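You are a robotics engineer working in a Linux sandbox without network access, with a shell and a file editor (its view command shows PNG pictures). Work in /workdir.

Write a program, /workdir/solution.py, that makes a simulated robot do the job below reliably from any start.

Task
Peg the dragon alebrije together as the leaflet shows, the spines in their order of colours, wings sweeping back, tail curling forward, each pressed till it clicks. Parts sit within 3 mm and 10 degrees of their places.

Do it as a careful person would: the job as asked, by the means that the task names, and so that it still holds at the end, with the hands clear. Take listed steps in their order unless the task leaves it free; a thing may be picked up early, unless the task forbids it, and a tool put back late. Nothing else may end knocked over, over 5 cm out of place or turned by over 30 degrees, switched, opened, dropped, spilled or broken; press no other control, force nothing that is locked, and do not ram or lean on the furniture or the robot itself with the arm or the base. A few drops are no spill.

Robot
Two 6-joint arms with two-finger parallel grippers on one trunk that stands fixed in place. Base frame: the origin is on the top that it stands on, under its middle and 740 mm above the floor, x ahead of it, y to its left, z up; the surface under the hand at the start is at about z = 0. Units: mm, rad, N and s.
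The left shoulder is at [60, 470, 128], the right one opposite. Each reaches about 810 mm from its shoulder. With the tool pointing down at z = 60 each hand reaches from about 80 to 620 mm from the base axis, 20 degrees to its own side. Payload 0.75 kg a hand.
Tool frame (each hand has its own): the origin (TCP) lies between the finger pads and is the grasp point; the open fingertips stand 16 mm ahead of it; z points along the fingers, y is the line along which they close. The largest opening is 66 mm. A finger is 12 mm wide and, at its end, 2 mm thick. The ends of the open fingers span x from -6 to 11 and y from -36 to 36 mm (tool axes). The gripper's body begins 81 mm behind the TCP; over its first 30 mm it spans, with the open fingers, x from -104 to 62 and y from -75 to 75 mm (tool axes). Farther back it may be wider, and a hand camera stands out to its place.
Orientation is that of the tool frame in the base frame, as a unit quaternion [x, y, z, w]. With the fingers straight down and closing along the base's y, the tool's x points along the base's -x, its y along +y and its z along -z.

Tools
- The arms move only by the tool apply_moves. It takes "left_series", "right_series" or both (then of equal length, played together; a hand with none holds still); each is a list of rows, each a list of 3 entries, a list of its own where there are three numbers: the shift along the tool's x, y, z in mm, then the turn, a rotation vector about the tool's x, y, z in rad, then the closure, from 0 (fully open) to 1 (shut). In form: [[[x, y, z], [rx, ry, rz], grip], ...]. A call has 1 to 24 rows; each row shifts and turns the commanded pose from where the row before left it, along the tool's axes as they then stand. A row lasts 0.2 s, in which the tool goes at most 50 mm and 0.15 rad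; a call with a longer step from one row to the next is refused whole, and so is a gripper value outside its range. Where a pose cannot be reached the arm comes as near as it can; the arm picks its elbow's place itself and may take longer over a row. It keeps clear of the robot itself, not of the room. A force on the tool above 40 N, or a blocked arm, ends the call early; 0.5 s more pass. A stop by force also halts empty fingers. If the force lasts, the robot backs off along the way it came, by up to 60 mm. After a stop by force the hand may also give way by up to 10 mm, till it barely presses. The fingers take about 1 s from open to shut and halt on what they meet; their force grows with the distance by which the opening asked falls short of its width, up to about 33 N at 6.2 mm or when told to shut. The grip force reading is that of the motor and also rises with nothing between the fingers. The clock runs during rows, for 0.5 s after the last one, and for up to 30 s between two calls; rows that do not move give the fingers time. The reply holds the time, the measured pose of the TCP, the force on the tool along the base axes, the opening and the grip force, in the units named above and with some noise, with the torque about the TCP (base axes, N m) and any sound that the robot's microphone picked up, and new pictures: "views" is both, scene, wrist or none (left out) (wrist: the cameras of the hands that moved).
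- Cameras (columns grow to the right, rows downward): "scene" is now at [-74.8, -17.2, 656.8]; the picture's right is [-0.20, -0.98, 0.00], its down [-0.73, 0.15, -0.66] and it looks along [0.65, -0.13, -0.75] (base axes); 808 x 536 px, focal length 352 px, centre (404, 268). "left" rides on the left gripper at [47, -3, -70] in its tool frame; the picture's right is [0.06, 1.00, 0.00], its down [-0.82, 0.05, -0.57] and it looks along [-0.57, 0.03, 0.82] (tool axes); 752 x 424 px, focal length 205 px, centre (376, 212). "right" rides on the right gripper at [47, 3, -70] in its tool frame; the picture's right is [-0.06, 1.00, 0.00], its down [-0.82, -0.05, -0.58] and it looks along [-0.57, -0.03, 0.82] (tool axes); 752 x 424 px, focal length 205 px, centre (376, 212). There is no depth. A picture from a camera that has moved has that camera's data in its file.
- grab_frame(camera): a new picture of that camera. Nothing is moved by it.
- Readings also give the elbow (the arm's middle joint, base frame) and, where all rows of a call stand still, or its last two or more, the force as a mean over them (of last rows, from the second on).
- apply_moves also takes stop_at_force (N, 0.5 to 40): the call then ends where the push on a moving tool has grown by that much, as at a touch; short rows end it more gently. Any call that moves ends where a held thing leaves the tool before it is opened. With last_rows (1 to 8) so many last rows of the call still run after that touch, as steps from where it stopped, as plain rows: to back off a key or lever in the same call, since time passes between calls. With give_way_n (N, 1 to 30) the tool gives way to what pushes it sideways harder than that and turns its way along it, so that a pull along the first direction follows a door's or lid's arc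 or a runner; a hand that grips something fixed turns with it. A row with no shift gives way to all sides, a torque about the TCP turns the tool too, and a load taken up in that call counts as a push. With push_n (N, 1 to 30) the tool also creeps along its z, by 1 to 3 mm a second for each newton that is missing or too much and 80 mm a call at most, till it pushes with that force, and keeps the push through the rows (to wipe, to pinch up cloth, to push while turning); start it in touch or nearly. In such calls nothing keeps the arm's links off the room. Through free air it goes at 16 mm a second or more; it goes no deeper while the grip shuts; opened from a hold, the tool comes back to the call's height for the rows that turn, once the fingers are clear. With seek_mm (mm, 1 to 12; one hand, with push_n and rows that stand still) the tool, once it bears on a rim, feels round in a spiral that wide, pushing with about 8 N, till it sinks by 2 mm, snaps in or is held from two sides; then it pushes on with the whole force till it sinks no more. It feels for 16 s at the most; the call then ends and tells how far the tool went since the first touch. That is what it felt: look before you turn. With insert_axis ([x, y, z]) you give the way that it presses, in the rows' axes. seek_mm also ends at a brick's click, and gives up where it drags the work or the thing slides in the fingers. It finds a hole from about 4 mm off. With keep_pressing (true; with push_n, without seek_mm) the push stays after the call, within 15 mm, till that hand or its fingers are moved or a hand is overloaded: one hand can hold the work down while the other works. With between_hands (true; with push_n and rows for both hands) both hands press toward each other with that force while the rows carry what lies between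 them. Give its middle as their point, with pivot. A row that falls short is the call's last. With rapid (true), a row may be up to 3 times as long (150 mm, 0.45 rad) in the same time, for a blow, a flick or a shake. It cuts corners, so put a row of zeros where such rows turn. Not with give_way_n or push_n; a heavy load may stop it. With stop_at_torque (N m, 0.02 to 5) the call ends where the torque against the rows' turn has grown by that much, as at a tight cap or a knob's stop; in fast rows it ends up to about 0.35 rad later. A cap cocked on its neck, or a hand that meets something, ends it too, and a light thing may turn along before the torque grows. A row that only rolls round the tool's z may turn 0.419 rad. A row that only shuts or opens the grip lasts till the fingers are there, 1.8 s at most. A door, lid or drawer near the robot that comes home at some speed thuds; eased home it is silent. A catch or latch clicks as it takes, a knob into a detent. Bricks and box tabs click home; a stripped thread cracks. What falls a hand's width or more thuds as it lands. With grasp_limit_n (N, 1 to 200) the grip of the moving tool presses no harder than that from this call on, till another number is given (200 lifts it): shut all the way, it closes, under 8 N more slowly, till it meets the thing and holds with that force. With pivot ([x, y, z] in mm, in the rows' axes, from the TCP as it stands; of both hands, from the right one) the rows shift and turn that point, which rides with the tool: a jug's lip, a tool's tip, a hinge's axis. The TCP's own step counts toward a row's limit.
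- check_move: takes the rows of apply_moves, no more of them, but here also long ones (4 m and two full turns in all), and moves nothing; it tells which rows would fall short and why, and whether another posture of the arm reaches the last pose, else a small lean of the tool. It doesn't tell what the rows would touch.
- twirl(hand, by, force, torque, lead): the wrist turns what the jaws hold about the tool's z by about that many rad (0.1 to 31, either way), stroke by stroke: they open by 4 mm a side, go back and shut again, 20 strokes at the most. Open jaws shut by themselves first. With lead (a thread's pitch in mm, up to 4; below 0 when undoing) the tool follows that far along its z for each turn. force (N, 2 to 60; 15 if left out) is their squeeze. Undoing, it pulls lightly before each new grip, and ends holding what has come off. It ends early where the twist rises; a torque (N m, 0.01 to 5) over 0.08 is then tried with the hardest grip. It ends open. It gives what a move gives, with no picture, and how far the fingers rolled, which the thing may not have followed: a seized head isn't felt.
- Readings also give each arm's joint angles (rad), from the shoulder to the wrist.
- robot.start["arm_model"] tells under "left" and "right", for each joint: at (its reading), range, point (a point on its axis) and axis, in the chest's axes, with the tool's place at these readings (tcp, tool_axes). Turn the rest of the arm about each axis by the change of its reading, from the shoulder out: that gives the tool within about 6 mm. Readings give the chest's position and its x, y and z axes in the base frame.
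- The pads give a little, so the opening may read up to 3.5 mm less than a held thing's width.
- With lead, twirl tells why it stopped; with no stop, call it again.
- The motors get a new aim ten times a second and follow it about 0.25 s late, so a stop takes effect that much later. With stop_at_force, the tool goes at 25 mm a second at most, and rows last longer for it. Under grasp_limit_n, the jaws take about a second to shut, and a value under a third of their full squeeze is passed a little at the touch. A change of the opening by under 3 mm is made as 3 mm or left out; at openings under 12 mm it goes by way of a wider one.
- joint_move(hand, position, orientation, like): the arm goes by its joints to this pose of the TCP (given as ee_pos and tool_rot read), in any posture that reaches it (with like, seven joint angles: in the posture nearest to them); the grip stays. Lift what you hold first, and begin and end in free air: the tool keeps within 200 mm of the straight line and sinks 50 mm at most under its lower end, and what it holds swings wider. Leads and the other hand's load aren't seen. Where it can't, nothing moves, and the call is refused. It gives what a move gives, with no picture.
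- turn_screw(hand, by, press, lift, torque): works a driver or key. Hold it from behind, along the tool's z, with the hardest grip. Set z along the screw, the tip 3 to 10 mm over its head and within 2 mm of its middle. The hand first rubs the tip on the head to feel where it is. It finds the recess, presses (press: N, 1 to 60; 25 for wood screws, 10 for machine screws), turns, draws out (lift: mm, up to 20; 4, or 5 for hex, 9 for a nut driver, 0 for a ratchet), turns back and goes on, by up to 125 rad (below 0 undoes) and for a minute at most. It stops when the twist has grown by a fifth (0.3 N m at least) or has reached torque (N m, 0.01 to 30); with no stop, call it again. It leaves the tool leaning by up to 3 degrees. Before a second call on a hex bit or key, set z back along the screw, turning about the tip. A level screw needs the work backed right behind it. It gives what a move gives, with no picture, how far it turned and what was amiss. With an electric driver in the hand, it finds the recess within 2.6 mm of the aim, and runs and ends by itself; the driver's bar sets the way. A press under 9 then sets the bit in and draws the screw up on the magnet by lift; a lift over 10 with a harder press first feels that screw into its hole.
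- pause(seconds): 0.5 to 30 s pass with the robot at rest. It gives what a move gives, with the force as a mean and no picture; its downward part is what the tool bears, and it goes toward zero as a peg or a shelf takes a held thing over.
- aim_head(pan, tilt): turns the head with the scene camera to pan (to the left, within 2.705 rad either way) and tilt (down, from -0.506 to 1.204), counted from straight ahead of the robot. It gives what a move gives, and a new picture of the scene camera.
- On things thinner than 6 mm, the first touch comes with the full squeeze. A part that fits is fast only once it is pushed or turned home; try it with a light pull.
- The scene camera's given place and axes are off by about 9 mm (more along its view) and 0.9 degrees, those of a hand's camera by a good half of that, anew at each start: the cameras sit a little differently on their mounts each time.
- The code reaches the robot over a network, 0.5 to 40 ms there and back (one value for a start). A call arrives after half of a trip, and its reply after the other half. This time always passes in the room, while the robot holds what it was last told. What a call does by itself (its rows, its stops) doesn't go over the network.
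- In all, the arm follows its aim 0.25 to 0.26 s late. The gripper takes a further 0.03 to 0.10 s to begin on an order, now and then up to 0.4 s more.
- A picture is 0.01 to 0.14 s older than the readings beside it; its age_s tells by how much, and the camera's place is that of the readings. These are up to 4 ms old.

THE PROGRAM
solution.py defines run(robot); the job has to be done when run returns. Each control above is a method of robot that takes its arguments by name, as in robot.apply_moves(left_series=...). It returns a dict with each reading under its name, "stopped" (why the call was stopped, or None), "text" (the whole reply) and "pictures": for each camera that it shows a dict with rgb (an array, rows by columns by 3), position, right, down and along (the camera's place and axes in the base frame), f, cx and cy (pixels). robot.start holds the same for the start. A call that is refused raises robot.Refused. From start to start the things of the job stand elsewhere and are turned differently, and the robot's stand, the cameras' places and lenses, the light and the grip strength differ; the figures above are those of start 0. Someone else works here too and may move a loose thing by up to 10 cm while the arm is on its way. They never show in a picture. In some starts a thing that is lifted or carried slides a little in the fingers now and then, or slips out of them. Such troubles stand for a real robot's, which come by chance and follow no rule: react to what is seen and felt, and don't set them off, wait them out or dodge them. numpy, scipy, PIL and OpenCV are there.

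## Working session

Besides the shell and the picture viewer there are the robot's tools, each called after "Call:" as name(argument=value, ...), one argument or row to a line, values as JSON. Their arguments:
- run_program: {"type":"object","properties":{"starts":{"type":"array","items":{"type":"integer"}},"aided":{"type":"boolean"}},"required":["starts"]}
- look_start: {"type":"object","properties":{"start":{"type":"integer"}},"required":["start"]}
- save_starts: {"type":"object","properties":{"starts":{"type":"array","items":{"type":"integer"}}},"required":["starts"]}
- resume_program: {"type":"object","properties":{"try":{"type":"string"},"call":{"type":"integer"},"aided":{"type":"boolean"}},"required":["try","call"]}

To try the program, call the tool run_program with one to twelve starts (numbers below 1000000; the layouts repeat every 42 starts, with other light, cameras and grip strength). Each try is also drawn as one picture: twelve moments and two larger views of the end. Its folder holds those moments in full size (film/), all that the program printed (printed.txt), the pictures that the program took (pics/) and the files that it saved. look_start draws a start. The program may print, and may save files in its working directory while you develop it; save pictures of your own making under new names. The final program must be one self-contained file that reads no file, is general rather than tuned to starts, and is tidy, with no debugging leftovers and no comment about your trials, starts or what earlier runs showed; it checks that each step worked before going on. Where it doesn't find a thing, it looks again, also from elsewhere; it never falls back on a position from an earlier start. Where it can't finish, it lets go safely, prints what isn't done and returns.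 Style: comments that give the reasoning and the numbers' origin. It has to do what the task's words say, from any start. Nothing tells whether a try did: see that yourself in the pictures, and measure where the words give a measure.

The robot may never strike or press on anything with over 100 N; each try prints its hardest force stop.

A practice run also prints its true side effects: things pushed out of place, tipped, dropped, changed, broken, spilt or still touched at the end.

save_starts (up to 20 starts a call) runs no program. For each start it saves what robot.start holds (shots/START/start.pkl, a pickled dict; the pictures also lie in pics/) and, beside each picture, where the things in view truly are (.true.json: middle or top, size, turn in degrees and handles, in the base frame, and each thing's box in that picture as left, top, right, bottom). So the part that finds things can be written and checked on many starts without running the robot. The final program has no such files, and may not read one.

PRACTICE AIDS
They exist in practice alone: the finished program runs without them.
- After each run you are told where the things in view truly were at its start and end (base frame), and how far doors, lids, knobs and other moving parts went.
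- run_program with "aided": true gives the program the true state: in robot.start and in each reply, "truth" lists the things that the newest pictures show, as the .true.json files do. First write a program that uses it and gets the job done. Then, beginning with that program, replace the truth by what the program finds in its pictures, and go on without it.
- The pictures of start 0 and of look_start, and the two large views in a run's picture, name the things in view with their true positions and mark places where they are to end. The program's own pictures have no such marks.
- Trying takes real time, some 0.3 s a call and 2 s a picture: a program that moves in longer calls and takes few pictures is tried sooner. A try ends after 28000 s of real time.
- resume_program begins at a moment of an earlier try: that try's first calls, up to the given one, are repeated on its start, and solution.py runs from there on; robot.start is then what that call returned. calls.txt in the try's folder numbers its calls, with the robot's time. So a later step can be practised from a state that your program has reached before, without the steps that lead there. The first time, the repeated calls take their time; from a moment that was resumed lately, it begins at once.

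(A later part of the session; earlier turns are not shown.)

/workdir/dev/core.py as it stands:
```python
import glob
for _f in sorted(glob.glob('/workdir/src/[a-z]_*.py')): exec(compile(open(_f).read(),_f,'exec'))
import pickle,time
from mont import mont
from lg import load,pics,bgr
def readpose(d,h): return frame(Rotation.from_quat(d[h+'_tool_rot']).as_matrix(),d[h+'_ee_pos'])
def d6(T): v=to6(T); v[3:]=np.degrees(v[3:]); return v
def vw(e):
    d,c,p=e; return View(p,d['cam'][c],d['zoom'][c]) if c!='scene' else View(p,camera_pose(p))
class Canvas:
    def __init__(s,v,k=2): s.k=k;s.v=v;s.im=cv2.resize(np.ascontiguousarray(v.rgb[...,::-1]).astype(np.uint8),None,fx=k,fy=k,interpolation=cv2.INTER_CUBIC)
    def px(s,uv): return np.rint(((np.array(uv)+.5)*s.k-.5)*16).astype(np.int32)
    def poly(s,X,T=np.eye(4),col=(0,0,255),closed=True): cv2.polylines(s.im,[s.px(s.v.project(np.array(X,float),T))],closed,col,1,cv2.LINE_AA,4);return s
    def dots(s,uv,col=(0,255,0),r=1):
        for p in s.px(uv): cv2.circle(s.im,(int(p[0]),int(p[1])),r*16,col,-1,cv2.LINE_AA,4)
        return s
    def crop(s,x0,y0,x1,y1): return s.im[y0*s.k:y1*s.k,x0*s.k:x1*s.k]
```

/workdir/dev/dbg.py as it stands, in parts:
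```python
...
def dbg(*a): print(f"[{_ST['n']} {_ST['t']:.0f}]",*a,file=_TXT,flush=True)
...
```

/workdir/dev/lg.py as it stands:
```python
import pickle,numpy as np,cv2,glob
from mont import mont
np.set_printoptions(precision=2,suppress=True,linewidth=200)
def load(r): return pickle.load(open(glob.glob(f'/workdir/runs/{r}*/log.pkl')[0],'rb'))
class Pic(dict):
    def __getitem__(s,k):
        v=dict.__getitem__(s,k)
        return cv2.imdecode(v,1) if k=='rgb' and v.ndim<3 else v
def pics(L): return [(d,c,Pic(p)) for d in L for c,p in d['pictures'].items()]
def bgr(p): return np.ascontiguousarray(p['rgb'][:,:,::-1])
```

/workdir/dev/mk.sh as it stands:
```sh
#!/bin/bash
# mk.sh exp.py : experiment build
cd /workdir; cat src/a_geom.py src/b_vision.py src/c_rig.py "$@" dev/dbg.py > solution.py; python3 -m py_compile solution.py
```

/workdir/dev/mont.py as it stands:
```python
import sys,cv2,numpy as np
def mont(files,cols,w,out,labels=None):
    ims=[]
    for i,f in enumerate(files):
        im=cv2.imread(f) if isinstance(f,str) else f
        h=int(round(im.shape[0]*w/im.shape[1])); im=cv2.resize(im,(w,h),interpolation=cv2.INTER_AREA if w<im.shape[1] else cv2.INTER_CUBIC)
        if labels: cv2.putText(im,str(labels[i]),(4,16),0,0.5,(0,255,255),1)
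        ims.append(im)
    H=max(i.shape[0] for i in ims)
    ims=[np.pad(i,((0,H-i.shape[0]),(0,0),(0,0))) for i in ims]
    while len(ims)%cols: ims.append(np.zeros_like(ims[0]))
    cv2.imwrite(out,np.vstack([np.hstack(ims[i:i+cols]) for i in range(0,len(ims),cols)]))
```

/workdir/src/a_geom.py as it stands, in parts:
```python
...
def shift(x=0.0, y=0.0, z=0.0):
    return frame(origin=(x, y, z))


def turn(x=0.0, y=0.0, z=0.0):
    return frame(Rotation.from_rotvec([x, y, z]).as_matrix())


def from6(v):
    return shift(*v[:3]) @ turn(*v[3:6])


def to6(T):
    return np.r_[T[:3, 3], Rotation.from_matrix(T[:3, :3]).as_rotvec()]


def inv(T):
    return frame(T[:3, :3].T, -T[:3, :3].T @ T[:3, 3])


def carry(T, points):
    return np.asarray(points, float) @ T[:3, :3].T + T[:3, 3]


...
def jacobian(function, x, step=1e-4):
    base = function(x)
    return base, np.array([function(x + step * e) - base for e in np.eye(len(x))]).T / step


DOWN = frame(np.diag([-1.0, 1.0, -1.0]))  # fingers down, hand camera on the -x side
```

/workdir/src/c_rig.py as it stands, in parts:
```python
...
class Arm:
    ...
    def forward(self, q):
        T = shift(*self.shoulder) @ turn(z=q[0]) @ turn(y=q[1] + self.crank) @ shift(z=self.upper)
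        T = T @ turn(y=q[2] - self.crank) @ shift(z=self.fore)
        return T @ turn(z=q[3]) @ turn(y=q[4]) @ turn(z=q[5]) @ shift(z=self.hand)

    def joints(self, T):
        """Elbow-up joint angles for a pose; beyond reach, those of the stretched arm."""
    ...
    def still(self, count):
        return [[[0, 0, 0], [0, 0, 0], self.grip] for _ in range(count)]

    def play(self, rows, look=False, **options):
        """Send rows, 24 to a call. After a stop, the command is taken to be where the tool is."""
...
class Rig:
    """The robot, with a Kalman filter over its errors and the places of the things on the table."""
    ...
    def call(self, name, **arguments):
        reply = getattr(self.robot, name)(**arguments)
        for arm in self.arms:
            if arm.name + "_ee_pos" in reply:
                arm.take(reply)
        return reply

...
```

```bash
cd /workdir; ls runs/016* runs/016*/film | head -40; cat runs/016*/dbg.txt | head -c 9000; cat runs/017*/dbg.txt | head -c 4000
```

```text
runs/016_start3:
calls.txt
dbg.txt
film
film.png
log.pkl
pics
printed.txt
solution.py

runs/016_start3/film:
00_0s.png
01_21s.png
02_42s.png
03_66s.png
04_83s.png
05_100s.png
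06_119s.png
07_140s.png
08_167s.png
09_209s.png
10_245s.png
11_281s.png
[4 7] PIC 0 left
[4 7] left dragon innov [21.25 12.93  0.33  3.21 -3.55 -1.45] True -> [ 242.26   -2.67 -166.66] 0.9983
[6 10] PIC 1 left
[6 10] left dragon innov [-0.47 -1.88 -1.48 -0.05  0.32 -0.32] True -> [ 245.93   -5.59 -165.94] 0.9988
[9 18] PIC 2 left
[9 18] left left board innov [-6.49  2.48  1.13 -0.04 -0.07  0.44] True -> [258.53 250.22 -75.26] 0.9996
[11 22] PIC 3 left
[11 22] left left board innov [-1.7  -1.3  -0.06  0.34 -0.14 -0.07] True -> [255.84 249.64 -75.29] 0.9994
[13 26] PIC 4 left
[13 26] left left board innov [-0.52  0.62  0.25 -0.02 -0.03  0.08] True -> [255.69 250.31 -75.31] 0.9999
[13 26] fingers [ 2.72 -0.17  1.17  0.34  0.01 -0.18] cal [ 0.01  0.11 -0.    3.28  2.43 -1.09] [ 2.09  0.36 -2.1  -0.36  0.34 -0.2 ]
[15 30] PIC 5 right
[15 30] right dragon innov [ 6.59 13.31 -0.57  0.85  0.58  0.01] True -> [ 236.35   -5.91 -166.28] 0.9982
[16 31] REPLY None ['right hand out of reach, approached as far as the arm can: row 4 (row 4: the arm is stretched; short by 7.0 mm and 0.087 rad)']
[17 32] PIC 6 right
[17 32] right dragon innov [ 1.38  0.96 -1.18 -0.27  0.06  0.08] True -> [ 236.51   -6.92 -165.86] 1.0008
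[20 38] PIC 7 right
[20 38] right right board innov [-3.34  1.83  0.27 -0.07 -0.01  0.29] True -> [ 226.59 -332.6   -58.67] 1.0009
[22 42] PIC 8 right
[22 42] right right board innov [-1.84 -2.61  1.18  0.01  0.14 -0.2 ] True -> [ 224.59 -335.14  -58.89] 1.0
[24 46] PIC 9 right
[24 46] right right board innov [-1.59  0.3   0.21  0.02 -0.11  0.18] True -> [ 224.3  -333.35  -58.75] 1.0017
[24 46] fingers [-0.44 -5.53  1.45  0.55 -0.16  0.17] cal [ 0.47 -0.    0.26  0.8  -0.59  0.76] [ 2.4   0.8  -0.7   0.74 -0.05  0.2 ]
[28 54] PIC 10 left
[28 54] left left board innov [ 0.36  0.12 -0.47 -0.04 -0.   -0.06] True -> [252.95 246.53 -75.4 ] 1.0001
[33 62]   descend [[3.0, -4.2, 29.6], [1.4, -1.8, 12.2], [0.1, 0.2, 4.8], [-0.1, 0.3, 0.7]] [0.23 0.25 0.42]
[34 64] closed 6.8 [ 0.95 -1.55  6.34] [ 0.37  0.1  -0.71  0.23 -0.25  0.42] [ 0.06 -0.75 -0.45  0.43  0.11  0.43]
[35 66] lift [  5.69  -2.08 -18.75   0.51   1.69  -0.2 ] [ 0.1  0.  -6.3]
[38 72] PIC 11 left
[38 72] left dragon innov [ 0.22 -0.12 -0.22 -0.07  0.1   0.02] True -> [ 233.73   -7.81 -165.84] 1.0003
[38 72] R slack 0.09916382051816197
[39 77] REPLY stopped in row 21 (right hand): the arm was blocked (hand on something outside); the commanded pose is now the measured one ['the right wrist leant on something, up to 43 N', 'hardest press of base, trunk or arm so far: 43 N', 'stopped in row 21 (right hand): the arm was blocked (hand on something outside); the commanded pose is now the measured one']
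[40 80] REPLY None ['the right wrist leant on something, up to 4 N', 'hardest press of base, trunk or arm so far: 43 N']
[41 81] REPLY None ['hardest press of base, trunk or arm so far: 43 N']
[42 82] REPLY None ['hardest press of base, trunk or arm so far: 43 N']
[43 83] REPLY None ['hardest press of base, trunk or arm so far: 43 N']
[44 84] REPLY None ['hardest press of base, trunk or arm so far: 43 N']
[44 84]   descend [[1.3, -1.6, 19.6], [0.6, 0.3, 8.3], [1.0, -0.2, 5.7], [0.4, -0.4, 2.7], [-0.2, -1.5, 2.1]] [-0.55  0.28  0.02]
[45 84] REPLY None ['hardest press of base, trunk or arm so far: 43 N']
[45 84] PIC 12 right
[46 85] REPLY None ['hardest press of base, trunk or arm so far: 43 N']
[46 85] PIC 13 left
[46 85] left dragon innov [-0.27  0.01 -0.09 -0.07  0.06 -0.01] True -> [ 233.72   -7.84 -165.81] 1.0002
[47 87] REPLY None ['hardest press of base, trunk or arm so far: 43 N']
[48 88] REPLY None ['hardest press of base, trunk or arm so far: 43 N']
[49 89] REPLY None ['hardest press of base, trunk or arm so far: 43 N']
[50 90] REPLY None ['hardest press of base, trunk or arm so far: 43 N']
[51 90] REPLY None ['hardest press of base, trunk or arm so far: 43 N']
[51 90] PECK (0, 0) [[0.8, 1.1, 2.9], [1.1, 0.8, 0.1], [1.8, 0.2, -1.8], [1.6, 0.9, -2.2], [0.9, 0.7, -4.1], [1.1, 0.9, -5.8]] [ 2.8 -5.1  4.6]
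[52 91] REPLY None ['hardest press of base, trunk or arm so far: 43 N']
[52 91] PIC 14 right
[53 93] REPLY None ['hardest press of base, trunk or arm so far: 43 N']
[54 94] REPLY None ['hardest press of base, trunk or arm so far: 43 N']
[55 96] REPLY None ['hardest press of base, trunk or arm so far: 43 N']
[56 96] REPLY None ['hardest press of base, trunk or arm so far: 43 N']
[56 96] PIC 15 left
[56 96] left dragon innov [ 0.77 -1.54  0.11 -0.04 -0.01 -0.63] True -> [ 232.67   -6.64 -166.44] 1.0001
[57 98] REPLY None ['the right wrist leant on something, up to 4 N', 'hardest press of base, trunk or arm so far: 43 N']
[58 100] REPLY None ['hardest press of base, trunk or arm so far: 43 N']
[59 102] REPLY None ['hardest press of base, trunk or arm so far: 43 N']
[60 102] REPLY None ['hardest press of base, trunk or arm so far: 43 N']
[61 103] REPLY None ['hardest press of base, trunk or arm so far: 43 N']
[62 104] REPLY None ['hardest press of base, trunk or arm so far: 43 N']
[62 104]   descend [[0.7, -1.4, 19.5], [-0.1, 0.2, 6.2], [0.0, 0.1, 6.1], [0.3, -1.2, 4.7], [0.2, -1.2, 0.2]] [ 0.3  -0.03 -0.31]
[63 105] REPLY None ['hardest press of base, trunk or arm so far: 43 N']
[64 106] REPLY None ['hardest press of base, trunk or arm so far: 43 N']
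[65 107] REPLY None ['hardest press of base, trunk or arm so far: 43 N']
[65 107] PECK (0, 0.7) [[0.1, 1.9, 1.2], [0.3, 1.6, -0.9], [0.5, 1.7, -0.9], [0.3, 1.6, -2.2]] [0.2 1.4 4.3]
[66 108] REPLY None ['hardest press of base, trunk or arm so far: 43 N']
[66 108] PIC 16 right
[67 110] REPLY None ['hardest press of base, trunk or arm so far: 43 N']
[68 111] REPLY None ['hardest press of base, trunk or arm so far: 43 N']
[69 112] REPLY None ['hardest press of base, trunk or arm so far: 43 N']
[70 113] REPLY None ['hardest press of base, trunk or arm so far: 43 N']
[70 113] PIC 17 left
[70 113] left dragon innov [-0.4   0.21  0.12 -0.06  0.06  0.07] True -> [ 232.86   -6.8  -166.41] 0.9999
[71 115] REPLY None ['hardest press of base, trunk or arm so far: 43 N']
[72 117] REPLY None ['hardest press of base, trunk or arm so far: 43 N']
[73 118] REPLY None ['hardest press of base, trunk or arm so far: 43 N']
[74 119] REPLY None ['hardest press of base, trunk or arm so far: 43 N']
[75 120] REPLY None ['hardest press of base, trunk or arm so far: 43 N']
[75 120]   descend [[0.4, -0.8, 14.4], [0.1, -0.3, 9.1], [0.5, -0.6, 6.8], [0.1, 1.2, 0.0], [0.1, 1.3, -0.1]] [ 0.78  0.34 -0.24]
[76 120] REPLY None ['hardest press of base, trunk or arm so far: 43 N']
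[77 121] REPLY None ['hardest press of base, trunk or arm so far: 43 N']
[78 122] REPLY None ['hardest press of base, trunk or arm so far: 43 N']
[78 122] PECK (0, -0.7) [[-0.4, -2.0, 0.9], [-0.4, -1.6, 1.0], [-0.1, -1.0, -1.6], [-0.1, -0.8, -2.4]] [  5.2 -16.9   3.2]
[79 123] REPLY None ['hardest press of base, trunk or arm so far: 43 N']
[79 123] PIC 18 right
[80 125] REPLY None ['hardest press of base, trunk or arm so far: 43 N']
[81 126] REPLY None ['hardest press of base, trunk or arm so far: 43 N']
[82 128] REPLY None ['hardest press of base, trunk or arm so far: 43 N']
[83 128] REPLY None ['hardest press of base, trunk or arm so far: 43 N']
[83 128] PIC 19 left
[83 128] left dragon innov [ 0.25 -1.81  0.   -0.06  0.   -0.72] True -> [ 232.23   -5.24 -167.12] 0.9999
[84 130] REPLY None ['hardest press of base, trunk or arm so far: 43 N']
[85 132] REPLY None ['hardest press of base, trunk or arm so far: 43 N']
[86 133] REPLY None ['hardest press of base, trunk or arm so far: 43 N']
[87 134] REPLY None ['hardest press of base, trunk or arm so far: 43 N']
[88 135] REPLY None ['hardest press of base, trunk or arm so far: 43 N']
[89 136] REPLY None ['hardest press of base, trunk or arm so far: 43 N']
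[89 136]   descend [[0.6, -2.0, 14.7], [0.3, -1.3, 9.9], [1.5, -2.6, 8.5], [0.9, -0.6, -0.3], [0.8, -0.4, -1.7]] [0.6  0.08 0.31]
[90 137] REPLY None ['hardest press of base, trunk or arm so far: 43 N']
[91 138] REPLY None ['hardest press of base, trunk or arm so far: 43 N']
[91 138] PECK (0.8, 0) [[0.1, 0.5, -0.7], [0.2, 0.9, -0.8], [0.1, 1.4, -1.4]] [  3.2 -11.5   2.5]
[92 138] REPLY None ['hardest press of base, trunk or arm so far: 43 N']
[92 138] PIC 20 right
[93 140] REPLY None ['hardest press of base, trunk or arm so far: 43 N']
[94 141] REPLY None ['hardest press of base, trunk or arm so far: 43 N']
[95 143] REPLY None ['hardest press of base, trunk or arm so far: 43 N']
[96 144] REPLY None ['hardest press of base, trunk or arm so far: 43 N']
[96 144] PIC 21 left
[96 144] left dragon innov [-0.11 -0.21 -0.03 -0.06 -0.07  0.  ] True -> [ 232.42   -5.21 -167.11] 0.9999
[97 145] REPLY None ['hardest press of base, trunk or arm so far: 43 N']
[98 146] REPLY None ['hardest press of base, trunk or arm so far: 43 N']
[99 148] REPLY None ['hardest press of base, trunk or arm so far: 43 N']
[100 149] REPLY None ['hardest press of base, trunk or arm so far: 43 N']
[101 150] REPLY None ['hardest press of base, trunk or arm so far: 43 N']
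[102 151] REPLY None ['hardest p[16 14] 0 small + 6.1 7.5 5.5 3.5 3.6 2.5 3.3 1.5 2.7 1.8 3.2 2.8 2.3 2.1
[36 29] 0 small - 0.3 -1.3 -0.1 -1.4 -1.9 -3.3 -1.8 -3.3 -3.2 -4.0 -4.4 -3.1 -1.5 -3.0 -3.9 -5.2 -4.1 -2.2 -2.7 -4.5
[50 39] 0 big + 3.0 4.3 0.0 1.6 -3.9 -1.9 2.4 - -2.9 -1.6 -1.5 -2.5 -4.0 -2.4 -1.0
[57 47] 0 loop + 7.4 4.2 1.3 4.1 3.7 3.5 1.1 side 3.8
[71 58] 1 small + 1.6 5.0 7.4 9.9 9.6 5.4 7.9 10.6 8.5 8.2 11.6 7.1 7.7 8.6
[91 72] 1 small - 4.7 3.1 -0.3 -3.2 -5.9 -10.1 -13.7 -16.6 -16.3 -19.5 -22.3 -23.1 -19.9 -17.2 -20.6 -14.9 -18.2 -19.3 -13.0 -16.4
[105 83] 1 big + 7.2 11.0 10.3 8.3 10.4 5.5 7.8 - -21.0 -9.3 -19.5 -21.7 -20.4 -22.9 -22.9
[112 91] 1 loop + 6.3 6.7 14.5 9.2 9.5 11.5 8.7 side 2.1
[126 101] 2 small + -25.6 -21.5 -17.6 -20.5 -16.6 -13.5 -16.9 -14.2 -18.2 -17.3 -22.3 -19.4 -16.3 -19.6
[146 116] 2 small - -23.5 -27.9 -27.0 -29.0 -29.7 -33.0 -28.2 -31.2 -26.0 -27.4 -26.4 -26.1 -26.1 -24.8 -27.5 -31.1 -30.6 -30.9 -31.3 -32.6
[160 127] 2 big + -18.8 -23.2 -26.8 -18.5 -18.5 -15.9 -14.8 - -37.9 -43.8 -48.7 -41.4 -34.9 -34.7 -27.2
[167 135] 2 loop + 0.8 -18.2 -24.7 -9.1 -24.6 -33.4 -21.6 side 6.8
[181 145] 3 small + -5.8 -3.3 -5.8 -3.7 -2.1 -4.5 -7.1 -4.8 -9.5 -7.5 -10.9 -8.8 -6.3 -10.6
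[201 160] 3 small - -13.3 -15.5 -17.9 -16.9 -19.4 -13.8 -15.5 -18.0 -14.8 -17.4 -12.3 -14.6 -17.1 -19.1 -14.7 -17.0 -20.0 -14.3 -16.5 -18.4
[215 170] 3 big + -5.0 -5.1 -6.4 -8.7 -7.6 -9.0 -7.6 - -21.4 -20.1 -18.8 -19.0 -17.1 -18.0 -20.2
[222 178] 3 loop + -9.9 -8.6 -12.2 -12.3 -8.8 -10.3 -12.4 side 2.1
[236 188] 4 small + -0.4 2.5 5.4 -0.3 2.8 5.4 -0.2 2.7 5.6 -5.1 -2.8 0.5 3.4 2.3
[256 203] 4 small - -2.8 -5.8 -6.0 -4.4 -1.6 -4.5 -3.3 -5.7 -1.5 -4.4 -0.5 -3.4 0.5 -2.4 1.2 -1.2 0.3 -1.0 -3.9 -3.4
[270 213] 4 big + 9.0 7.1 11.1 9.1 4.3 9.0 7.8 - -10.4 -9.9 0.6 -0.0 1.3 -3.5 -12.8
[277 221] 4 loop + 2.3 3.0 0.9 0.3 2.9 11.5 7.4 side 2.8
```

```bash
cd /workdir; cat > dev/e5.py <<'EOF'
def nudge(arm,*steps):
    rows=[];c=arm.command;q=arm.joints(c);base=inv(arm.forward(q))@c
    for e in steps:
        g=arm.forward(q+np.array(e))@base
        v=to6(inv(c)@g);v[:3]=v[:3].round(1);rows.append([v[:3].tolist(),v[3:].tolist(),arm.grip]);c=c@from6(v)
    return arm.play(rows)
HALF=np.array([3,13,12,5,5,4])*1e-3
def run(robot):
    rig=Rig(robot);L,R=rig.arms;rng=np.random.default_rng(1)
    tip=np.array([0,0,36.])
    for A,B in((L,R),(R,L)):
        B.play(B.rows([shift(260,B.side*330,300)@DOWN]))
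        for trial in range(5):
            r=rng.uniform(400,540);az=-A.side*rng.uniform(0.9,1.3)
            top=shift(60+r*np.cos(az),A.side*470+r*np.sin(az),215)@turn(z=rng.uniform(-.5,.5))@DOWN
            A.play(A.rows([shift(z=50)@top])+A.still(1));q0=A.joints(A.command)
            A.play(A.rows([top],8)+A.still(1));s=np.sign(A.joints(A.command)-q0)
            lag=lambda:A.joints(A.command)-A.joints(A.read)
            dbg('r',round(r),'dir',s,'lag',1e3*lag())
            goal=carry(A.read,tip)+np.r_[rng.uniform(-2,2,2),-10]
            nudge(A,-s*HALF*[0,0,.7,0,0,0])
            def need():
                q=A.joints(A.read);J=jacobian(lambda a:carry(A.forward(a),tip),q)[1][:,[3,4,1]]
                d=np.linalg.solve(J,goal-carry(A.read,tip));return d,d*np.linalg.norm(J,axis=0)
            land={3:0.005,4:0.003};o=[]
            for it in range(10):
                d,mm=need();o.append(mm[:2].round(1).tolist())
                js=[k for k in (0,1) if abs(mm[k])>0.3]
                if not js: break
                fin=np.zeros(6);back=np.zeros(6)
                for k in js: fin[3+k]=d[k]+land[3+k]-lag()[3+k];back[3+k]=fin[3+k]-0.03
                nudge(A,back,back,fin-0.010*(back!=0),fin)
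                for k in js: land[3+k]+=(0.7 if it else 1)*(lag()[3+k]-land[3+k])
                o.append(('L',(1e3*lag()[3:5]).round(1).tolist()))
            dbg('  hover',*o)
            park=-HALF*[0,0,0,.6,.6,0]
            for rep in range(2):
                d,mm=need();e=np.zeros(6);e[1]=d[2]+0.008-lag()[1]
                qa=A.joints(A.read)
                nudge(A,*[park*(rep==0)+e*k/5 for k in range(1,6)])
                dbg('  stroke',need()[1],'dq',(1e3*(A.joints(A.read)-qa)).round(1),'lag',round(1e3*lag()[1],1))
                e[1]=-0.02-0.019-lag()[1];qa=A.joints(A.read)
                nudge(A,*[e*k/4 for k in range(1,5)])
                dbg('  lift  ',need()[1],'dq',(1e3*(A.joints(A.read)-qa)).round(1),'lag',round(1e3*lag()[1],1))
EOF
dev/mk.sh dev/e5.py
```

```text
(no output)
```

Call:
run_program(
  starts=[3],
  aided=true,
)

```text
start 3: the program ran to its end; ended at 149 s after 106 calls; force stops 0; side effects: none; picture: runs/018_start3/film.png
truly, at the start (base frame, mm): dragon body middle [241.0, -11.0, 62.0], turned -166.0 degrees; red spine middle [277.0, 299.0, 28.0], turned -76.0 degrees; orange spine middle [225.0, 260.0, 31.0], turned -76.0 degrees; yellow spine middle [301.0, 202.0, 34.0], turned -76.0 degrees; green spine middle [249.0, 163.0, 35.0], turned -76.0 degrees; blue spine middle [212.0, 308.0, 34.0], turned -76.0 degrees; purple spine middle [289.0, 250.0, 31.0], turned -76.0 degrees; pink spine middle [237.0, 211.0, 28.0], turned -76.0 degrees; white horn middle [209.0, -376.0, 34.0], turned -59.0 degrees; yellow ear middle [158.0, -291.0, 39.0], turned -59.0 degrees; orange wing middle [208.0, -298.0, 56.0], turned -59.0 degrees; white horn middle [235.0, -419.0, 34.0], turned -59.0 degrees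; yellow ear middle [183.0, -334.0, 39.0], turned -59.0 degrees; orange wing middle [243.0, -277.0, 56.0], turned -59.0 degrees; green tail middle [287.0, -379.0, 63.0], turned -59.0 degrees; spine drying board middle [260.0, 243.0, 9.0], turned -76.0 degrees
truly, at the end (base frame, mm): dragon body middle [241.0, -11.0, 62.0], turned -166.0 degrees; red spine middle [277.0, 299.0, 28.0], turned -76.0 degrees; orange spine middle [225.0, 260.0, 31.0], turned -76.0 degrees; yellow spine middle [301.0, 202.0, 34.0], turned -76.0 degrees; green spine middle [249.0, 163.0, 35.0], turned -76.0 degrees; blue spine middle [212.0, 308.0, 34.0], turned -76.0 degrees; purple spine middle [289.0, 250.0, 31.0], turned -76.0 degrees; pink spine middle [237.0, 211.0, 28.0], turned -76.0 degrees; white horn middle [209.0, -376.0, 34.0], turned -59.0 degrees; yellow ear middle [158.0, -291.0, 39.0], turned -59.0 degrees; orange wing middle [208.0, -298.0, 56.0], turned -59.0 degrees; white horn middle [235.0, -419.0, 34.0], turned -59.0 degrees; yellow ear middle [183.0, -334.0, 39.0], turned -59.0 degrees; orange wing middle [243.0, -277.0, 56.0], turned -59.0 degrees; green tail middle [287.0, -379.0, 63.0], turned -59.0 degrees; leaflet middle [588.0, 36.0, 133.0], turned -89.0 degrees
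ly = self.rig.call("apply_moves", views=views, **{self.name + "_series": rows[k:k + 24]}, **options)
  File "solution.py", line 673, in _logged
    rep=_call(self,name,**kw);_ST['t']=rep.get('time',_ST['t']);_ST['n']+=name not in('grab_frame','check_move')
  File "solution.py", line 567, in call
    reply = getattr(self.robot, name)(**arguments)
           ~~~~~~~~~~~~^^
Refused: row 1 steps farther than a row can; nothing moved
```

```bash
cd /workdir; cat runs/018*/dbg.txt | head -c 9000
```

```text
[3 6] r 472 dir [ 0. -1.  1.  1. -1.  0.] lag [  3.   -15.27   0.6   -6.31  -2.33   6.14]
[14 20]   hover [1.3, 0.2] ('L', [-4.8, 3.0]) [-2.5, 1.1] ('L', [-2.3, 11.1]) [0.4, 2.3] ('L', [-5.7, 5.4]) [-0.6, -1.5] ('L', [-3.9, 5.0]) [0.3, 0.8] ('L', [-7.4, -3.7]) [-0.7, -1.9] ('L', [-5.0, 4.8]) [0.2, 1.3] ('L', [-5.9, 2.0]) [-0.0, -0.8] ('L', [-6.8, -0.3]) [-0.2, 0.9] ('L', [-6.8, 2.6]) [-0.1, 1.7] ('L', [-5.9, 1.8])
[15 21]   stroke [ 0.07 -1.6  -2.54] dq [ 0.8 36.6  3.1 -1.7  1.4  0.4] lag 4.8
[16 23]   lift   [ 0.25 -0.78  6.92] dq [ -0.8 -17.2  -4.3   0.8   0.9  -0.6] lag -21.8
[17 24]   stroke [ 0.49 -0.72 -1.9 ] dq [ 0.4 14.7  6.2 -1.8 -6.5  0. ] lag 8.0
[18 25]   lift   [ 0.24 -1.63  6.28] dq [  0.5 -12.9  -6.9   0.   10.9   0.7] lag -26.1
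[20 29] r 459 dir [ 0. -1.  1.  1. -1.  1.] lag [  2.8  -18.75   9.47  -7.51  -9.28   0.91]
[24 34]   hover [-0.4, 1.3] ('L', [-2.1, 1.1]) [-2.4, -0.6] ('L', [-4.8, 5.5]) [-0.3, 0.9] ('L', [-0.6, 6.0]) [0.2, -0.3]
[25 35]   stroke [ 0.06 -0.89 -0.92] dq [-1.2 26.8 -0.9  3.   3.   1. ] lag 5.5
[26 36]   lift   [ 0.11  0.2  10.45] dq [  0.3 -19.5  -7.8  -0.8   3.9   0.3] lag -19.4
[27 38]   stroke [-0.13  0.03 -0.09] dq [-0.1 18.9  5.9  1.1 -5.9 -0. ] lag 11.8
[28 39]   lift   [-0.18 -0.86  8.12] dq [ -0.1 -19.3   2.4   0.3   1.6  -2. ] lag -19.9
[30 43] r 505 dir [ 0. -1.  1.  1. -1. -1.] lag [  0.63 -20.33   6.76  -2.42  -5.98   4.25]
[39 54]   hover [1.0, 0.2] ('L', [-0.2, -10.4]) [-1.1, 1.4] ('L', [5.8, -5.4]) [0.7, -0.3] ('L', [2.7, -4.1]) [0.1, -2.8] ('L', [-2.9, -3.1]) [-1.1, -0.3] ('L', [0.6, 1.1]) [-1.0, 1.9] ('L', [-3.8, 2.1]) [-1.1, -0.4] ('L', [-2.7, 1.8]) [-0.1, -1.5] ('L', [-5.9, 4.6]) [-0.3, 0.0]
[40 56]   stroke [-0.02 -0.47  1.3 ] dq [ 1.2 19.3  0.8 -3.9  0.9  0.4] lag 11.2
[41 57]   lift   [-0.49 -0.01 15.16] dq [  1.1 -26.6  -1.1  -0.3  -0.1   1.1] lag -12.7
[42 59]   stroke [-1.37 -0.15 -0.6 ] dq [ 1.5 27.   6.8  0.4 -6.   1.5] lag 10.6
[43 60]   lift   [-1.17  1.63  9.46] dq [ -0.7  -2.1 -30.6   0.7  18.3   1.6] lag -36.7
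[45 64] r 463 dir [ 0. -1.  1.  1. -1.  0.] lag [ -0.54 -15.39   4.82  -3.03   0.24   2.04]
[53 74]   hover [-1.3, 1.2] ('L', [6.2, 8.9]) [0.6, 1.4] ('L', [2.3, 9.3]) [-1.0, -0.1] ('L', [1.9, -1.3]) [-0.2, -2.4] ('L', [0.6, 11.6]) [-0.5, 0.3] ('L', [3.3, 6.1]) [-0.1, -2.8] ('L', [0.7, 9.0]) [-0.7, -0.8] ('L', [2.5, 8.8]) [0.2, -0.2]
[54 76]   stroke [ 0.1  -0.76  1.9 ] dq [ 0.9 22.  -5.2 -1.5  7.1 -1.2] lag 8.9
[55 77]   lift   [ 0.21 -0.02 10.25] dq [ -1.1 -11.5 -10.    1.7   7.4   1. ] lag -27.5
[56 78]   stroke [-0.46  0.97 -0.75] dq [ 0.3 20.7  4.4  2.3 -9.2 -1.5] lag 9.3
[57 80]   lift   [-0.5   0.6   9.46] dq [  1.9 -19.5  -3.6  -3.5   5.6   3.5] lag -19.6
[59 83] r 505 dir [ 0. -1.  1. -1. -1.  1.] lag [ -4.16   0.06 -35.05  -0.83  18.89  -3.51]
[70 98]   hover [3.0, 2.3] ('L', [0.3, 22.6]) [-0.8, 5.5] ('L', [2.7, 21.3]) [0.7, 0.7] ('L', [1.7, 15.3]) [-0.1, -2.6] ('L', [-1.9, 19.6]) [-1.0, -0.4] ('L', [1.8, 25.3]) [-0.1, 2.7] ('L', [-0.1, 23.2]) [-0.5, -1.7] ('L', [0.0, 11.3]) [-0.3, 0.7] ('L', [0.1, 7.7]) [-0.4, -1.0] ('L', [1.0, 13.9]) [-0.2, 1.4] ('L', [-1.6, 17.1])
[71 99]   stroke [ 0.64 -1.41  3.89] dq [ 0.2 28.6 -1.2 -4.1  3.6  1.1] lag 15.5
[72 100]   lift   [-0.02 -0.47 18.69] dq [  0.4 -32.6   5.7   1.9  -7.4  -1. ] lag -6.3
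[73 102]   stroke [ 0.28 -1.19  6.4 ] dq [-0.5 24.4 -0.  -0.1  1.8 -0.7] lag 20.9
[74 103]   lift   [ 0.29 -1.33 23.13] dq [  0.4 -39.2  10.3  -0.9  -6.1   0.4] lag 0.0
[77 111] r 501 dir [ 0. -1.  1.  1. -1.  0.] lag [ -1.32 -29.43  15.46   6.99 -11.19   0.82]
[83 118]   hover [1.9, 0.1] ('L', [6.0, -5.2]) [0.5, 0.3] ('L', [6.7, -4.1]) [-0.0, 1.0] ('L', [4.2, 0.3]) [-0.4, -0.1] ('L', [8.6, -6.7]) [0.7, -1.5] ('L', [5.6, 1.4]) [-0.2, -0.2]
[84 120]   stroke [ 0.07 -1.25 -5.43] dq [ 0.6 37.4  3.  -2.3  1.3 -1.9] lag -0.9
[85 121]   lift   [ 0.48 -1.04 -0.82] dq [-0.  -4.9 -7.2 -1.7  5.1  1.6] lag -33.9
[86 123]   stroke [ 0.   -0.88 -5.71] dq [-0.2  4.3  9.2  2.5 -8.4  0.3] lag 2.0
[87 124]   lift   [ 0.11 -0.78  1.79] dq [  0.2 -14.6  -0.4  -0.9  -0.2   0. ] lag -24.6
[89 128] r 472 dir [ 0. -1.  1.  1. -1.  1.] lag [ -2.18 -20.79   3.57   2.11  -4.32   0.65]
[98 139]   hover [-0.6, -0.1] ('L', [6.0, -4.6]) [0.4, 1.4] ('L', [6.9, -2.2]) [0.4, 0.1] ('L', [6.8, -4.7]) [-0.3, -0.5] ('L', [10.3, 3.6]) [1.3, 0.9] ('L', [7.4, 6.3]) [-0.6, 0.7] ('L', [6.4, 2.8]) [-0.3, -0.2] ('L', [8.7, -0.3]) [0.3, -2.9] ('L', [6.5, 0.9]) [-0.1, -0.0]
[99 141]   stroke [-0.61  0.54 -3.03] dq [ 0.7 40.2 -6.   0.9  2.7  0.8] lag -2.2
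[100 142]   lift   [-0.37  0.07  1.84] dq [-0.8 -9.1 -1.8  0.7  3.8 -0.8] lag -30.1
[101 144]   stroke [-0.9   0.88 -3.03] dq [ 0.9  6.1  6.6  0.3 -9.9  1. ] lag 5.9
[102 145]   lift   [-0.19 -0.27  4.32] dq [ -1.  -13.3  -3.4  -0.9   8.3  -3.1] lag -25.6
[103 146] REPLY None ['right hand out of reach, approached as far as the arm can: row 3 (row 3: joint 5 at its end (1 is at the shoulder); short by 22.0 mm and 0.035 rad)']
[104 148] r 528 dir [ 0. -1.  1.  1. -1. -1.] lag [  -8.12  121.32 -311.73    2.32  158.86   25.8 ]
[105 149] Traceback (most recent call last):
  File "solution.py", line 686, in run
    try: _run(robot)
         ~~~~^^^^^^^
  File "solution.py", line 651, in run
    nudge(A,back,back,fin-0.010*(back!=0),fin)
    ~~~~~^^^^^^^^^^^^^^^^^^^^^^^^^^^^^^^^^^^^^
  File "solution.py", line 625, in nudge
    return arm.play(rows)
           ~~~~~~~~^^^^^^
  File "solution.py", line 513, in play
    reply = self.rig.call("apply_moves", views=views, **{self.name + "_series": rows[k:k + 24]}, **options)
  File "solution.py", line 673, in _logged
    rep=_call(self,name,**kw);_ST['t']=rep.get('time',_ST['t']);_ST['n']+=name not in('grab_frame','check_move')
  File "solution.py", line 567, in call
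    reply = getattr(self.robot, name)(**arguments)
           ~~~~~~~~~~~~^^
Refused: row 1 steps farther than a row can; nothing moved
```

```bash
cd /workdir/dev; cat lag2.py lag3.py; python3 - <<'EOF'
from core import *
L=load('018');print(L[20].keys());print(L[20]['text']);print(L[20]['rows'])
EOF
```

```text
from core import *
import sys
class Rb: pass
rb=Rb();rb.start=pickle.load(open('/workdir/shots/6/start.pkl','rb'));rig=Rig(rb);h=sys.argv[2];A=getattr(rig,h)
L=load(sys.argv[1]);rows=[]
for d in L:
    if h+'_series' not in d['rows']: continue
    c=d['cmd0'][h]
    for r in d['rows'][h+'_series']: c=c@from6(r[0]+r[1])
    rows.append((d['n'],A.joints(readpose(d,h)),A.joints(c),d[h+'_force'],len(d['rows'][h+'_series']),c[:3,3]-d['cmd0'][h][:3,3],readpose(d,h)[:3,3]))
I=lambda v:' '.join('%4d'%round(x*1e3) for x in v[[0,1,2,4]])
for a,b in zip(rows,rows[1:]):
    if int(sys.argv[3])<=b[0]<=int(sys.argv[4]): print(b[0],'n%-2d'%b[4],'dc',I(b[2]-a[2]),'| dq',I(b[1]-a[1]),'| lag',I(b[2]-b[1]),'|',b[5].round(1),(b[6]-a[6]).round(1),np.round(b[3]))
from core import *
import sys
class Rb: pass
rb=Rb();rb.start=pickle.load(open('/workdir/shots/3/start.pkl','rb'));rig=Rig(rb);h=sys.argv[2];A=getattr(rig,h)
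L=load(sys.argv[1]);I=lambda v:' '.join('%3d'%round(x*1e3) for x in v)
for d in L:
    if h+'_series' not in d['rows'] or not any(a<=d['n']<=b for a,b in eval(sys.argv[3])): continue
    c=d['cmd0'][h]
    for r in d['rows'][h+'_series']: c=c@from6(r[0]+r[1])
    T=readpose(d,h);print(d['n'],'lag',I(A.joints(c)-A.joints(T)),'| pos',(c[:3,3]-T[:3,3]).round(1),'rot',I(to6(c@inv(T))[3:]),'F',np.round(d[h+'_force']).astype(int))
dict_keys(['stopped', 'text', 'time', 'left_ee_pos', 'left_tool_rot', 'left_force', 'left_ft_torque', 'left_grip_width', 'left_finger_force', 'left_joint angles', 'left_elbow', 'right_ee_pos', 'right_tool_rot', 'right_force', 'right_ft_torque', 'right_grip_width', 'right_finger_force', 'right_joint angles', 'right_elbow', "left joints allow a turn about the tool's z of", 'chest position', 'chest axes', 'head pan, tilt', 'truth', 'call', 'n', 'kw', 'pictures', 'cam', 'tool', 'zoom', 'state', 'cmd0', 'rows'])
time: 29.6
left_ee_pos: [214.1, 34.2, 210.6]
left_tool_rot: [0.046, 0.999, 0.004, 0.003]
left_force: [5.9, -15.9, 5.1]
left_ft_torque: [0.2, 0.14, 0.0]
left_grip_width: 66.0
left_finger_force: 0.0
left_joint angles: [1.234, 0.372, 0.0, 1.119, -0.007, 1.658, 1.141]
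left_elbow: [114.0, 314.9, 386.0]
right_ee_pos: [259.1, -327.2, 300.0]
right_tool_rot: [0.001, 1.0, 0.003, -0.001]
right_force: [1.3, 1.5, 0.9]
right_ft_torque: [0.01, -0.06, -0.05]
right_grip_width: 66.0
right_finger_force: 0.1
right_joint angles: [0.618, -0.351, 0.0, 1.688, 0.005, 1.803, 0.621]
right_elbow: [22.0, -496.8, 430.2]
left joints allow a turn about the tool's z of: [4.189, -1.92]
chest position: [0.1, -0.2, 127.9]
chest axes: [[1.0, 0.0, 0.0], [0.0, 1.0, 0.0], [0.0, 0.0, 1.0]]
head pan, tilt: [-0.01, 1.035]
{'left_series': [[[-0.6, -1.3, -2.5], [0.007633754573292675, -0.0035051092871310717, -2.4678595137508968e-17], 0.0]]}
```

```bash
cd /workdir/dev; cat > lag4.py <<'EOF'
from core import *
import sys
class Rb: pass
rb=Rb();rb.start=pickle.load(open('/workdir/shots/3/start.pkl','rb'));rig=Rig(rb);h=sys.argv[2];A=getattr(rig,h)
L=load(sys.argv[1]);I=lambda v,k=1e3:' '.join('%4d'%round(x*k) for x in v)
def jac(q):
    T=A.forward(q);return jacobian(lambda a:np.r_[A.forward(a)[:3,3]*1e-3,to6(A.forward(a)@inv(T))[3:]],q)[1]
pq=pc=None
for d in L:
    if h+'_series' not in d['rows']: continue
    c=d['cmd0'][h]
    for r in d['rows'][h+'_series']: c=c@from6(r[0]+r[1])
    T=readpose(d,h);q=A.joints(T);qc=A.joints(c);tau=-jac(q).T@np.r_[d[h+'_force'],d[h+'_ft_torque']]
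    if pq is not None and any(a<=d['n']<=b for a,b in eval(sys.argv[3])):
        print('%3d'%d['n'],'dc',I((qc-pc)[:5]),'|dq',I((q-pq)[:5]),'|lag',I((qc-q)[:5]),'|tau',I(tau[:5],100),'|',(c[:3,3]-T[:3,3]).round(0))
    pq,pc=q,qc
EOF
python3 lag4.py 018 left "[(28,75)]" | head -c 9000
```

```text
 28 dc    0  -51    0    0    0 |dq    0  -19    2    0    2 |lag    2  -20   -5   -7    1 |tau    6 -114   69   -2  130 | [-1.  1. 11.]
 29 dc  116  431 -922    2  495 |dq  115  366 -840    0  436 |lag    3   46  -87   -6   60 |tau  -12  -93  -70  -11  -15 | [-0.  1. -0.]
 30 dc    0 -213  575    0 -362 |dq    2 -147  482   -3 -296 |lag    1  -20    7   -2   -6 |tau   25  121  436    0  389 | [-1.  1.  8.]
 31 dc    0    0   -8    0    0 |dq    0   -3    4    0   -6 |lag    1  -18   -5   -2    0 |tau   19 -231 -115    1   32 | [-0.  1. 11.]
 32 dc    0    0    0   11    0 |dq    0    0  -18   10   10 |lag    1  -17   12    0  -10 |tau   27 -163 -168   19  -84 | [0. 1. 5.]
 33 dc    0    0    0   -5   19 |dq    1    0   -8  -11   14 |lag    0  -17   20    6   -5 |tau    4  112  259    6  216 | [-0.  3.  3.]
 34 dc    0    0    0    1    1 |dq   -1   -1   12    5    0 |lag    1  -17    8    3   -4 |tau  -24 -206 -179   -1  -54 | [0. 2. 6.]
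 35 dc    0    0    1    0  -12 |dq    0    0    3    6  -13 |lag    1  -17    6   -3   -3 |tau  -22 -115  -44    3   37 | [-1.  1.  7.]
 36 dc    0    0    0    1   -1 |dq    1    2   -4   -2   -6 |lag    0  -19   11    1    1 |tau    1   36  259   10  269 | [-1.  3.  6.]
 37 dc    0    0    0   -4    7 |dq    0   -1    5    1    6 |lag    0  -18    6   -4    2 |tau   10   85  399   12  391 | [-2.  2.  7.]
 38 dc    0    0    0   -3   -3 |dq    0   -1    8   -4   -2 |lag    0  -17   -2   -3    2 |tau   -4 -152  -33    5   71 | [-1.  1.  9.]
 39 dc    0    0   -1    0   -6 |dq   -1    0    3    3   -9 |lag    1  -16   -5   -6    5 |tau  -43 -124   -1   -5   87 | [-1.  1. 10.]
 40 dc    0   46    0   -3   -3 |dq    1   19    1   -4    1 |lag    0   11   -6   -5    1 |tau  -40 -175 -319  -15 -232 | [-0. -2. -4.]
 41 dc    0  -51    1    0    0 |dq    1  -27   -1    0    0 |lag   -1  -13   -5   -5    1 |tau  -10  183  477  -13  395 | [-2. -0.  8.]
 42 dc    0   50    0    0    0 |dq    2   27    7    0   -6 |lag   -3   11  -11   -5    7 |tau   19 -171 -337   18 -255 | [-2. -2. -2.]
 43 dc    0  -49    0    0    0 |dq   -1   -2  -31    1   18 |lag   -2  -37   19   -6  -11 |tau   -6 -255 -110   -7   43 | [-3.  2. 13.]
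 44 dc  162 -152   96    0   65 |dq  159 -167   96   -2   61 |lag    1  -22   19   -3   -7 |tau   23   94  435    3  372 | [-2.  3.  5.]
 45 dc    0  -45  241    0 -196 |dq    2  -52  255    0 -204 |lag   -1  -15    5   -3    0 |tau  -28   69  421  -18  319 | [-2.  1.  6.]
 46 dc    0    0   -8    0    0 |dq    0   -1   -4   -1    3 |lag   -1  -15    0   -2   -3 |tau  -13 -157 -199  -14  -77 | [-1.  0.  7.]
 47 dc    0    0    0    1   11 |dq   -1   -1    0   -7   -1 |lag    0  -14    1    6    9 |tau   26  -11  169   22  168 | [-1.  3.  6.]
 48 dc    0    0    0    3    6 |dq    0   -1    1    7    6 |lag    0  -13    0    2    9 |tau   -1   -3  191    9  184 | [-1.  3.  6.]
 49 dc    0    0    0   -3    0 |dq    0    0   -1   -3   11 |lag    0  -12    1    2   -1 |tau   25  -32    9   21   14 | [-0.  1.  5.]
 50 dc    0    0    0    0    0 |dq    0    0    1    1  -13 |lag    0  -12   -1    1   12 |tau   15   92  389   14  309 | [-2.  3.  6.]
 51 dc    0    0    0    0    0 |dq    1    0    7   -3    5 |lag    0  -12   -8    3    6 |tau  -39   57  399   -6  304 | [-0.  1.  8.]
 52 dc    0    0    0    0   -7 |dq    0   -1    1    3  -10 |lag   -1  -11   -9    1    9 |tau  -18  -87   15  -15   79 | [-1.  1.  8.]
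 53 dc    0    0    0   -1   -3 |dq   -1   -1    0   -2   -3 |lag    0  -10   -9    3    9 |tau   32  -68  102   25  145 | [-0.  1.  8.]
 54 dc    0   41    0   -3   -3 |dq    1   22   -5   -2    7 |lag   -1    9   -4    1   -1 |tau  -12 -173 -390    8 -234 | [ 1. -1. -3.]
 55 dc    0  -48    0    0    0 |dq   -1  -11  -10    2    7 |lag    0  -27    6   -1   -9 |tau    4 -254 -131   11   44 | [-1.  1. 11.]
 56 dc    0   57    0    0    0 |dq    0   21    4    2   -9 |lag    0    9    1   -3    1 |tau    8   51  -46   -2  -70 | [-0. -1. -5.]
 57 dc    0  -48    0    0    0 |dq    2  -20   -4   -4    6 |lag   -2  -20    5    1   -5 |tau  -24 -115  146    0  199 | [-1.  1.  8.]
 58 dc  -59  411 -897    3  487 |dq  -57  333 -793    6  419 |lag   -3   59  -99   -2   63 |tau  -12  -85 -105    4  -89 | [-2. -1. -4.]
 59 dc    0 -215  579    0 -364 |dq    1 -156  515   -2 -320 |lag   -4    0  -35   -1   19 |tau   14  130  482   14  416 | [-1. -2. 10.]
 60 dc    0    0   -8    0    0 |dq   -1   -1   -7    1    2 |lag   -3    0  -36   -2   17 |tau   21 -176 -180   17  -69 | [-1. -2. 10.]
 61 dc    0    0    0   20   -4 |dq    0    0   -4   18  -10 |lag   -2    0  -32    0   23 |tau  -28  -54  119   -4  173 | [-1. -0.  9.]
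 62 dc    0    0    0   -4   23 |dq    0    1   -5   -6   24 |lag   -2   -1  -27    3   21 |tau   30   58  279   21  267 | [-1.  0.  8.]
 63 dc    0    0    0    2    3 |dq    0   -3    6    3    9 |lag   -2    2  -33    2   15 |tau   -8 -208 -214    9  -86 | [ 0. -2.  8.]
 64 dc    0    0    0    0   -9 |dq    0   -1    5    4  -14 |lag   -2    2  -37   -2   20 |tau   10 -242 -250    9 -102 | [-1. -2. 10.]
 65 dc    0    0    0   -1   -2 |dq    0    0   -6   -4   -8 |lag   -3    2  -31    2   25 |tau   52   82  324   27  310 | [-1.  0.  8.]
 66 dc    0    0    0    0   10 |dq    0   -2    8    2   12 |lag   -3    5  -39    0   23 |tau   -4 -110    7    3   86 | [-1. -2.  9.]
 67 dc    0    0    0    0   -8 |dq    0    0  -16    0    4 |lag   -2    4  -23    0   11 |tau    7  -94 -138   11  -76 | [-0. -2.  5.]
 68 dc    0    0    0    0    6 |dq    0    1   -3    0   10 |lag   -3    3  -19    0    8 |tau    6 -161 -246    2 -156 | [-0. -2.  4.]
 69 dc    0    0    0   -1   -2 |dq    1   -1   -2   -2   -8 |lag   -3    4  -17    1   14 |tau   10   96  148   14  106 | [-1. -1.  3.]
 70 dc    0    0    0    0    4 |dq   -1   -1    8    3    1 |lag   -2    5  -24   -2   17 |tau   -2  -30   33    7   67 | [-1. -1.  5.]
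 71 dc    0   39   -1   -3   -3 |dq    0   29   -1   -4    4 |lag   -2   15  -24   -1   11 |tau  -37 -176 -387   -1 -295 | [ 0. -3. -1.]
 72 dc    0  -54    0    0    0 |dq    0  -33    6    2   -7 |lag   -3   -6  -29   -2   18 |tau  -13  -76   84    4  151 | [-2. -1. 12.]
 73 dc    0   52    0    0    0 |dq   -1   24    0    0    2 |lag   -2   21  -29   -2   16 |tau   15  -32 -194    6 -198 | [ 0. -3. -2.]
 74 dc    0  -60    0    0    0 |dq    0  -39   10   -1   -6 |lag   -2    0  -39   -1   22 |tau   -3   -8  270   -2  296 | [-1. -1. 11.]
 75 dc  402 -900  921  -14   -9 |dq  415 -909  896  -16   -2 |lag  -15    8  -14    0   16 |tau   29   58  246   15  130 | [-2. -3.  2.]
```

```bash
cd /workdir; cat > dev/e6.py <<'EOF'
def run(robot):
    rig=Rig(robot);L,R=rig.arms
    R.play(R.rows([shift(260,-330,300)@DOWN]))
    top=shift(60,470-480,215)@shift(0,0,0)@DOWN
    top=shift(60,470)@turn(z=-1.15)@shift(480,0,215)@turn(z=1.57)@DOWN
    L.play(L.rows([shift(z=20)@top,top],8)+L.still(2))
    def show(name,f,n=8):
        o=[]
        for k in range(n):
            f();F=top[:3,:3].T@L.force;p=carry(inv(top),L.read[:3,3]);o.append(np.r_[F,p])
        o=np.array(o);dbg(name)
        for k,nm in enumerate(('Ft','Fr','Fz','pt','pr','pz')): dbg('   ',nm,' '.join('%5.1f'%v for v in o[:,k]))
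    row=lambda x=0,y=0,z=0,r=0:[[x,y,z],[0,0,r],0.0]
    P=lambda *rows:(lambda:L.play(list(rows)))
    show('zero',P(row(),row()),5)
    show('rotz',P(row(r=.02),row(r=-.02)))
    show('0.1',P(row(x=.1),row(x=-.1)))
    show('1',P(row(x=1),row(x=-1)))
    show('5',P(row(x=5),row(x=-5)))
    show('5+still',P(row(x=5),row(x=-5),row(),row(),row()))
    show('10x0.5',P(*[row(x=.5)]*10,*[row(x=-.5)]*10))
    show('25',P(row(x=25),row(x=-25)))
    q=Rotation.from_matrix(top[:3,:3]).as_quat().tolist()
    def jm():
        rig.call('joint_move',hand='left',position=(top[:3,3]+[0,0,15]).tolist(),orientation=q)
        rig.call('joint_move',hand='left',position=top[:3,3].tolist(),orientation=q)
    show('joint',jm)
EOF
dev/mk.sh dev/e6.py
```

```text
(no output)
```

Call:
run_program(
  starts=[3],
  aided=true,
)

```text
start 3: the program ran to its end; ended at 110 s after 79 calls; force stops 0; side effects: none; picture: runs/019_start3/film.png
truly, at the start (base frame, mm): dragon body middle [241.0, -11.0, 62.0], turned -166.0 degrees; red spine middle [277.0, 299.0, 28.0], turned -76.0 degrees; orange spine middle [225.0, 260.0, 31.0], turned -76.0 degrees; yellow spine middle [301.0, 202.0, 34.0], turned -76.0 degrees; green spine middle [249.0, 163.0, 35.0], turned -76.0 degrees; blue spine middle [212.0, 308.0, 34.0], turned -76.0 degrees; purple spine middle [289.0, 250.0, 31.0], turned -76.0 degrees; pink spine middle [237.0, 211.0, 28.0], turned -76.0 degrees; white horn middle [209.0, -376.0, 34.0], turned -59.0 degrees; yellow ear middle [158.0, -291.0, 39.0], turned -59.0 degrees; orange wing middle [208.0, -298.0, 56.0], turned -59.0 degrees; white horn middle [235.0, -419.0, 34.0], turned -59.0 degrees; yellow ear middle [183.0, -334.0, 39.0],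 turned -59.0 degrees; orange wing middle [243.0, -277.0, 56.0], turned -59.0 degrees; green tail middle [287.0, -379.0, 63.0], turned -59.0 degrees; spine drying board middle [260.0, 243.0, 9.0], turned -76.0 degrees
truly, at the end (base frame, mm): dragon body middle [241.0, -11.0, 62.0], turned -166.0 degrees; red spine middle [277.0, 299.0, 28.0], turned -76.0 degrees; orange spine middle [225.0, 260.0, 31.0], turned -76.0 degrees; yellow spine middle [301.0, 202.0, 34.0], turned -76.0 degrees; green spine middle [249.0, 163.0, 35.0], turned -76.0 degrees; blue spine middle [212.0, 308.0, 34.0], turned -76.0 degrees; purple spine middle [289.0, 250.0, 31.0], turned -76.0 degrees; pink spine middle [237.0, 211.0, 28.0], turned -76.0 degrees; white horn middle [209.0, -376.0, 34.0], turned -59.0 degrees; yellow ear middle [158.0, -291.0, 39.0], turned -59.0 degrees; orange wing middle [208.0, -298.0, 56.0], turned -59.0 degrees; white horn middle [235.0, -419.0, 34.0], turned -59.0 degrees; yellow ear middle [183.0, -334.0, 39.0], turned -59.0 degrees; orange wing middle [243.0, -277.0, 56.0], turned -59.0 degrees; green tail middle [287.0, -379.0, 63.0], turned -59.0 degrees; spine drying board middle [260.0, 243.0, 9.0], turned -76.0 degrees
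```

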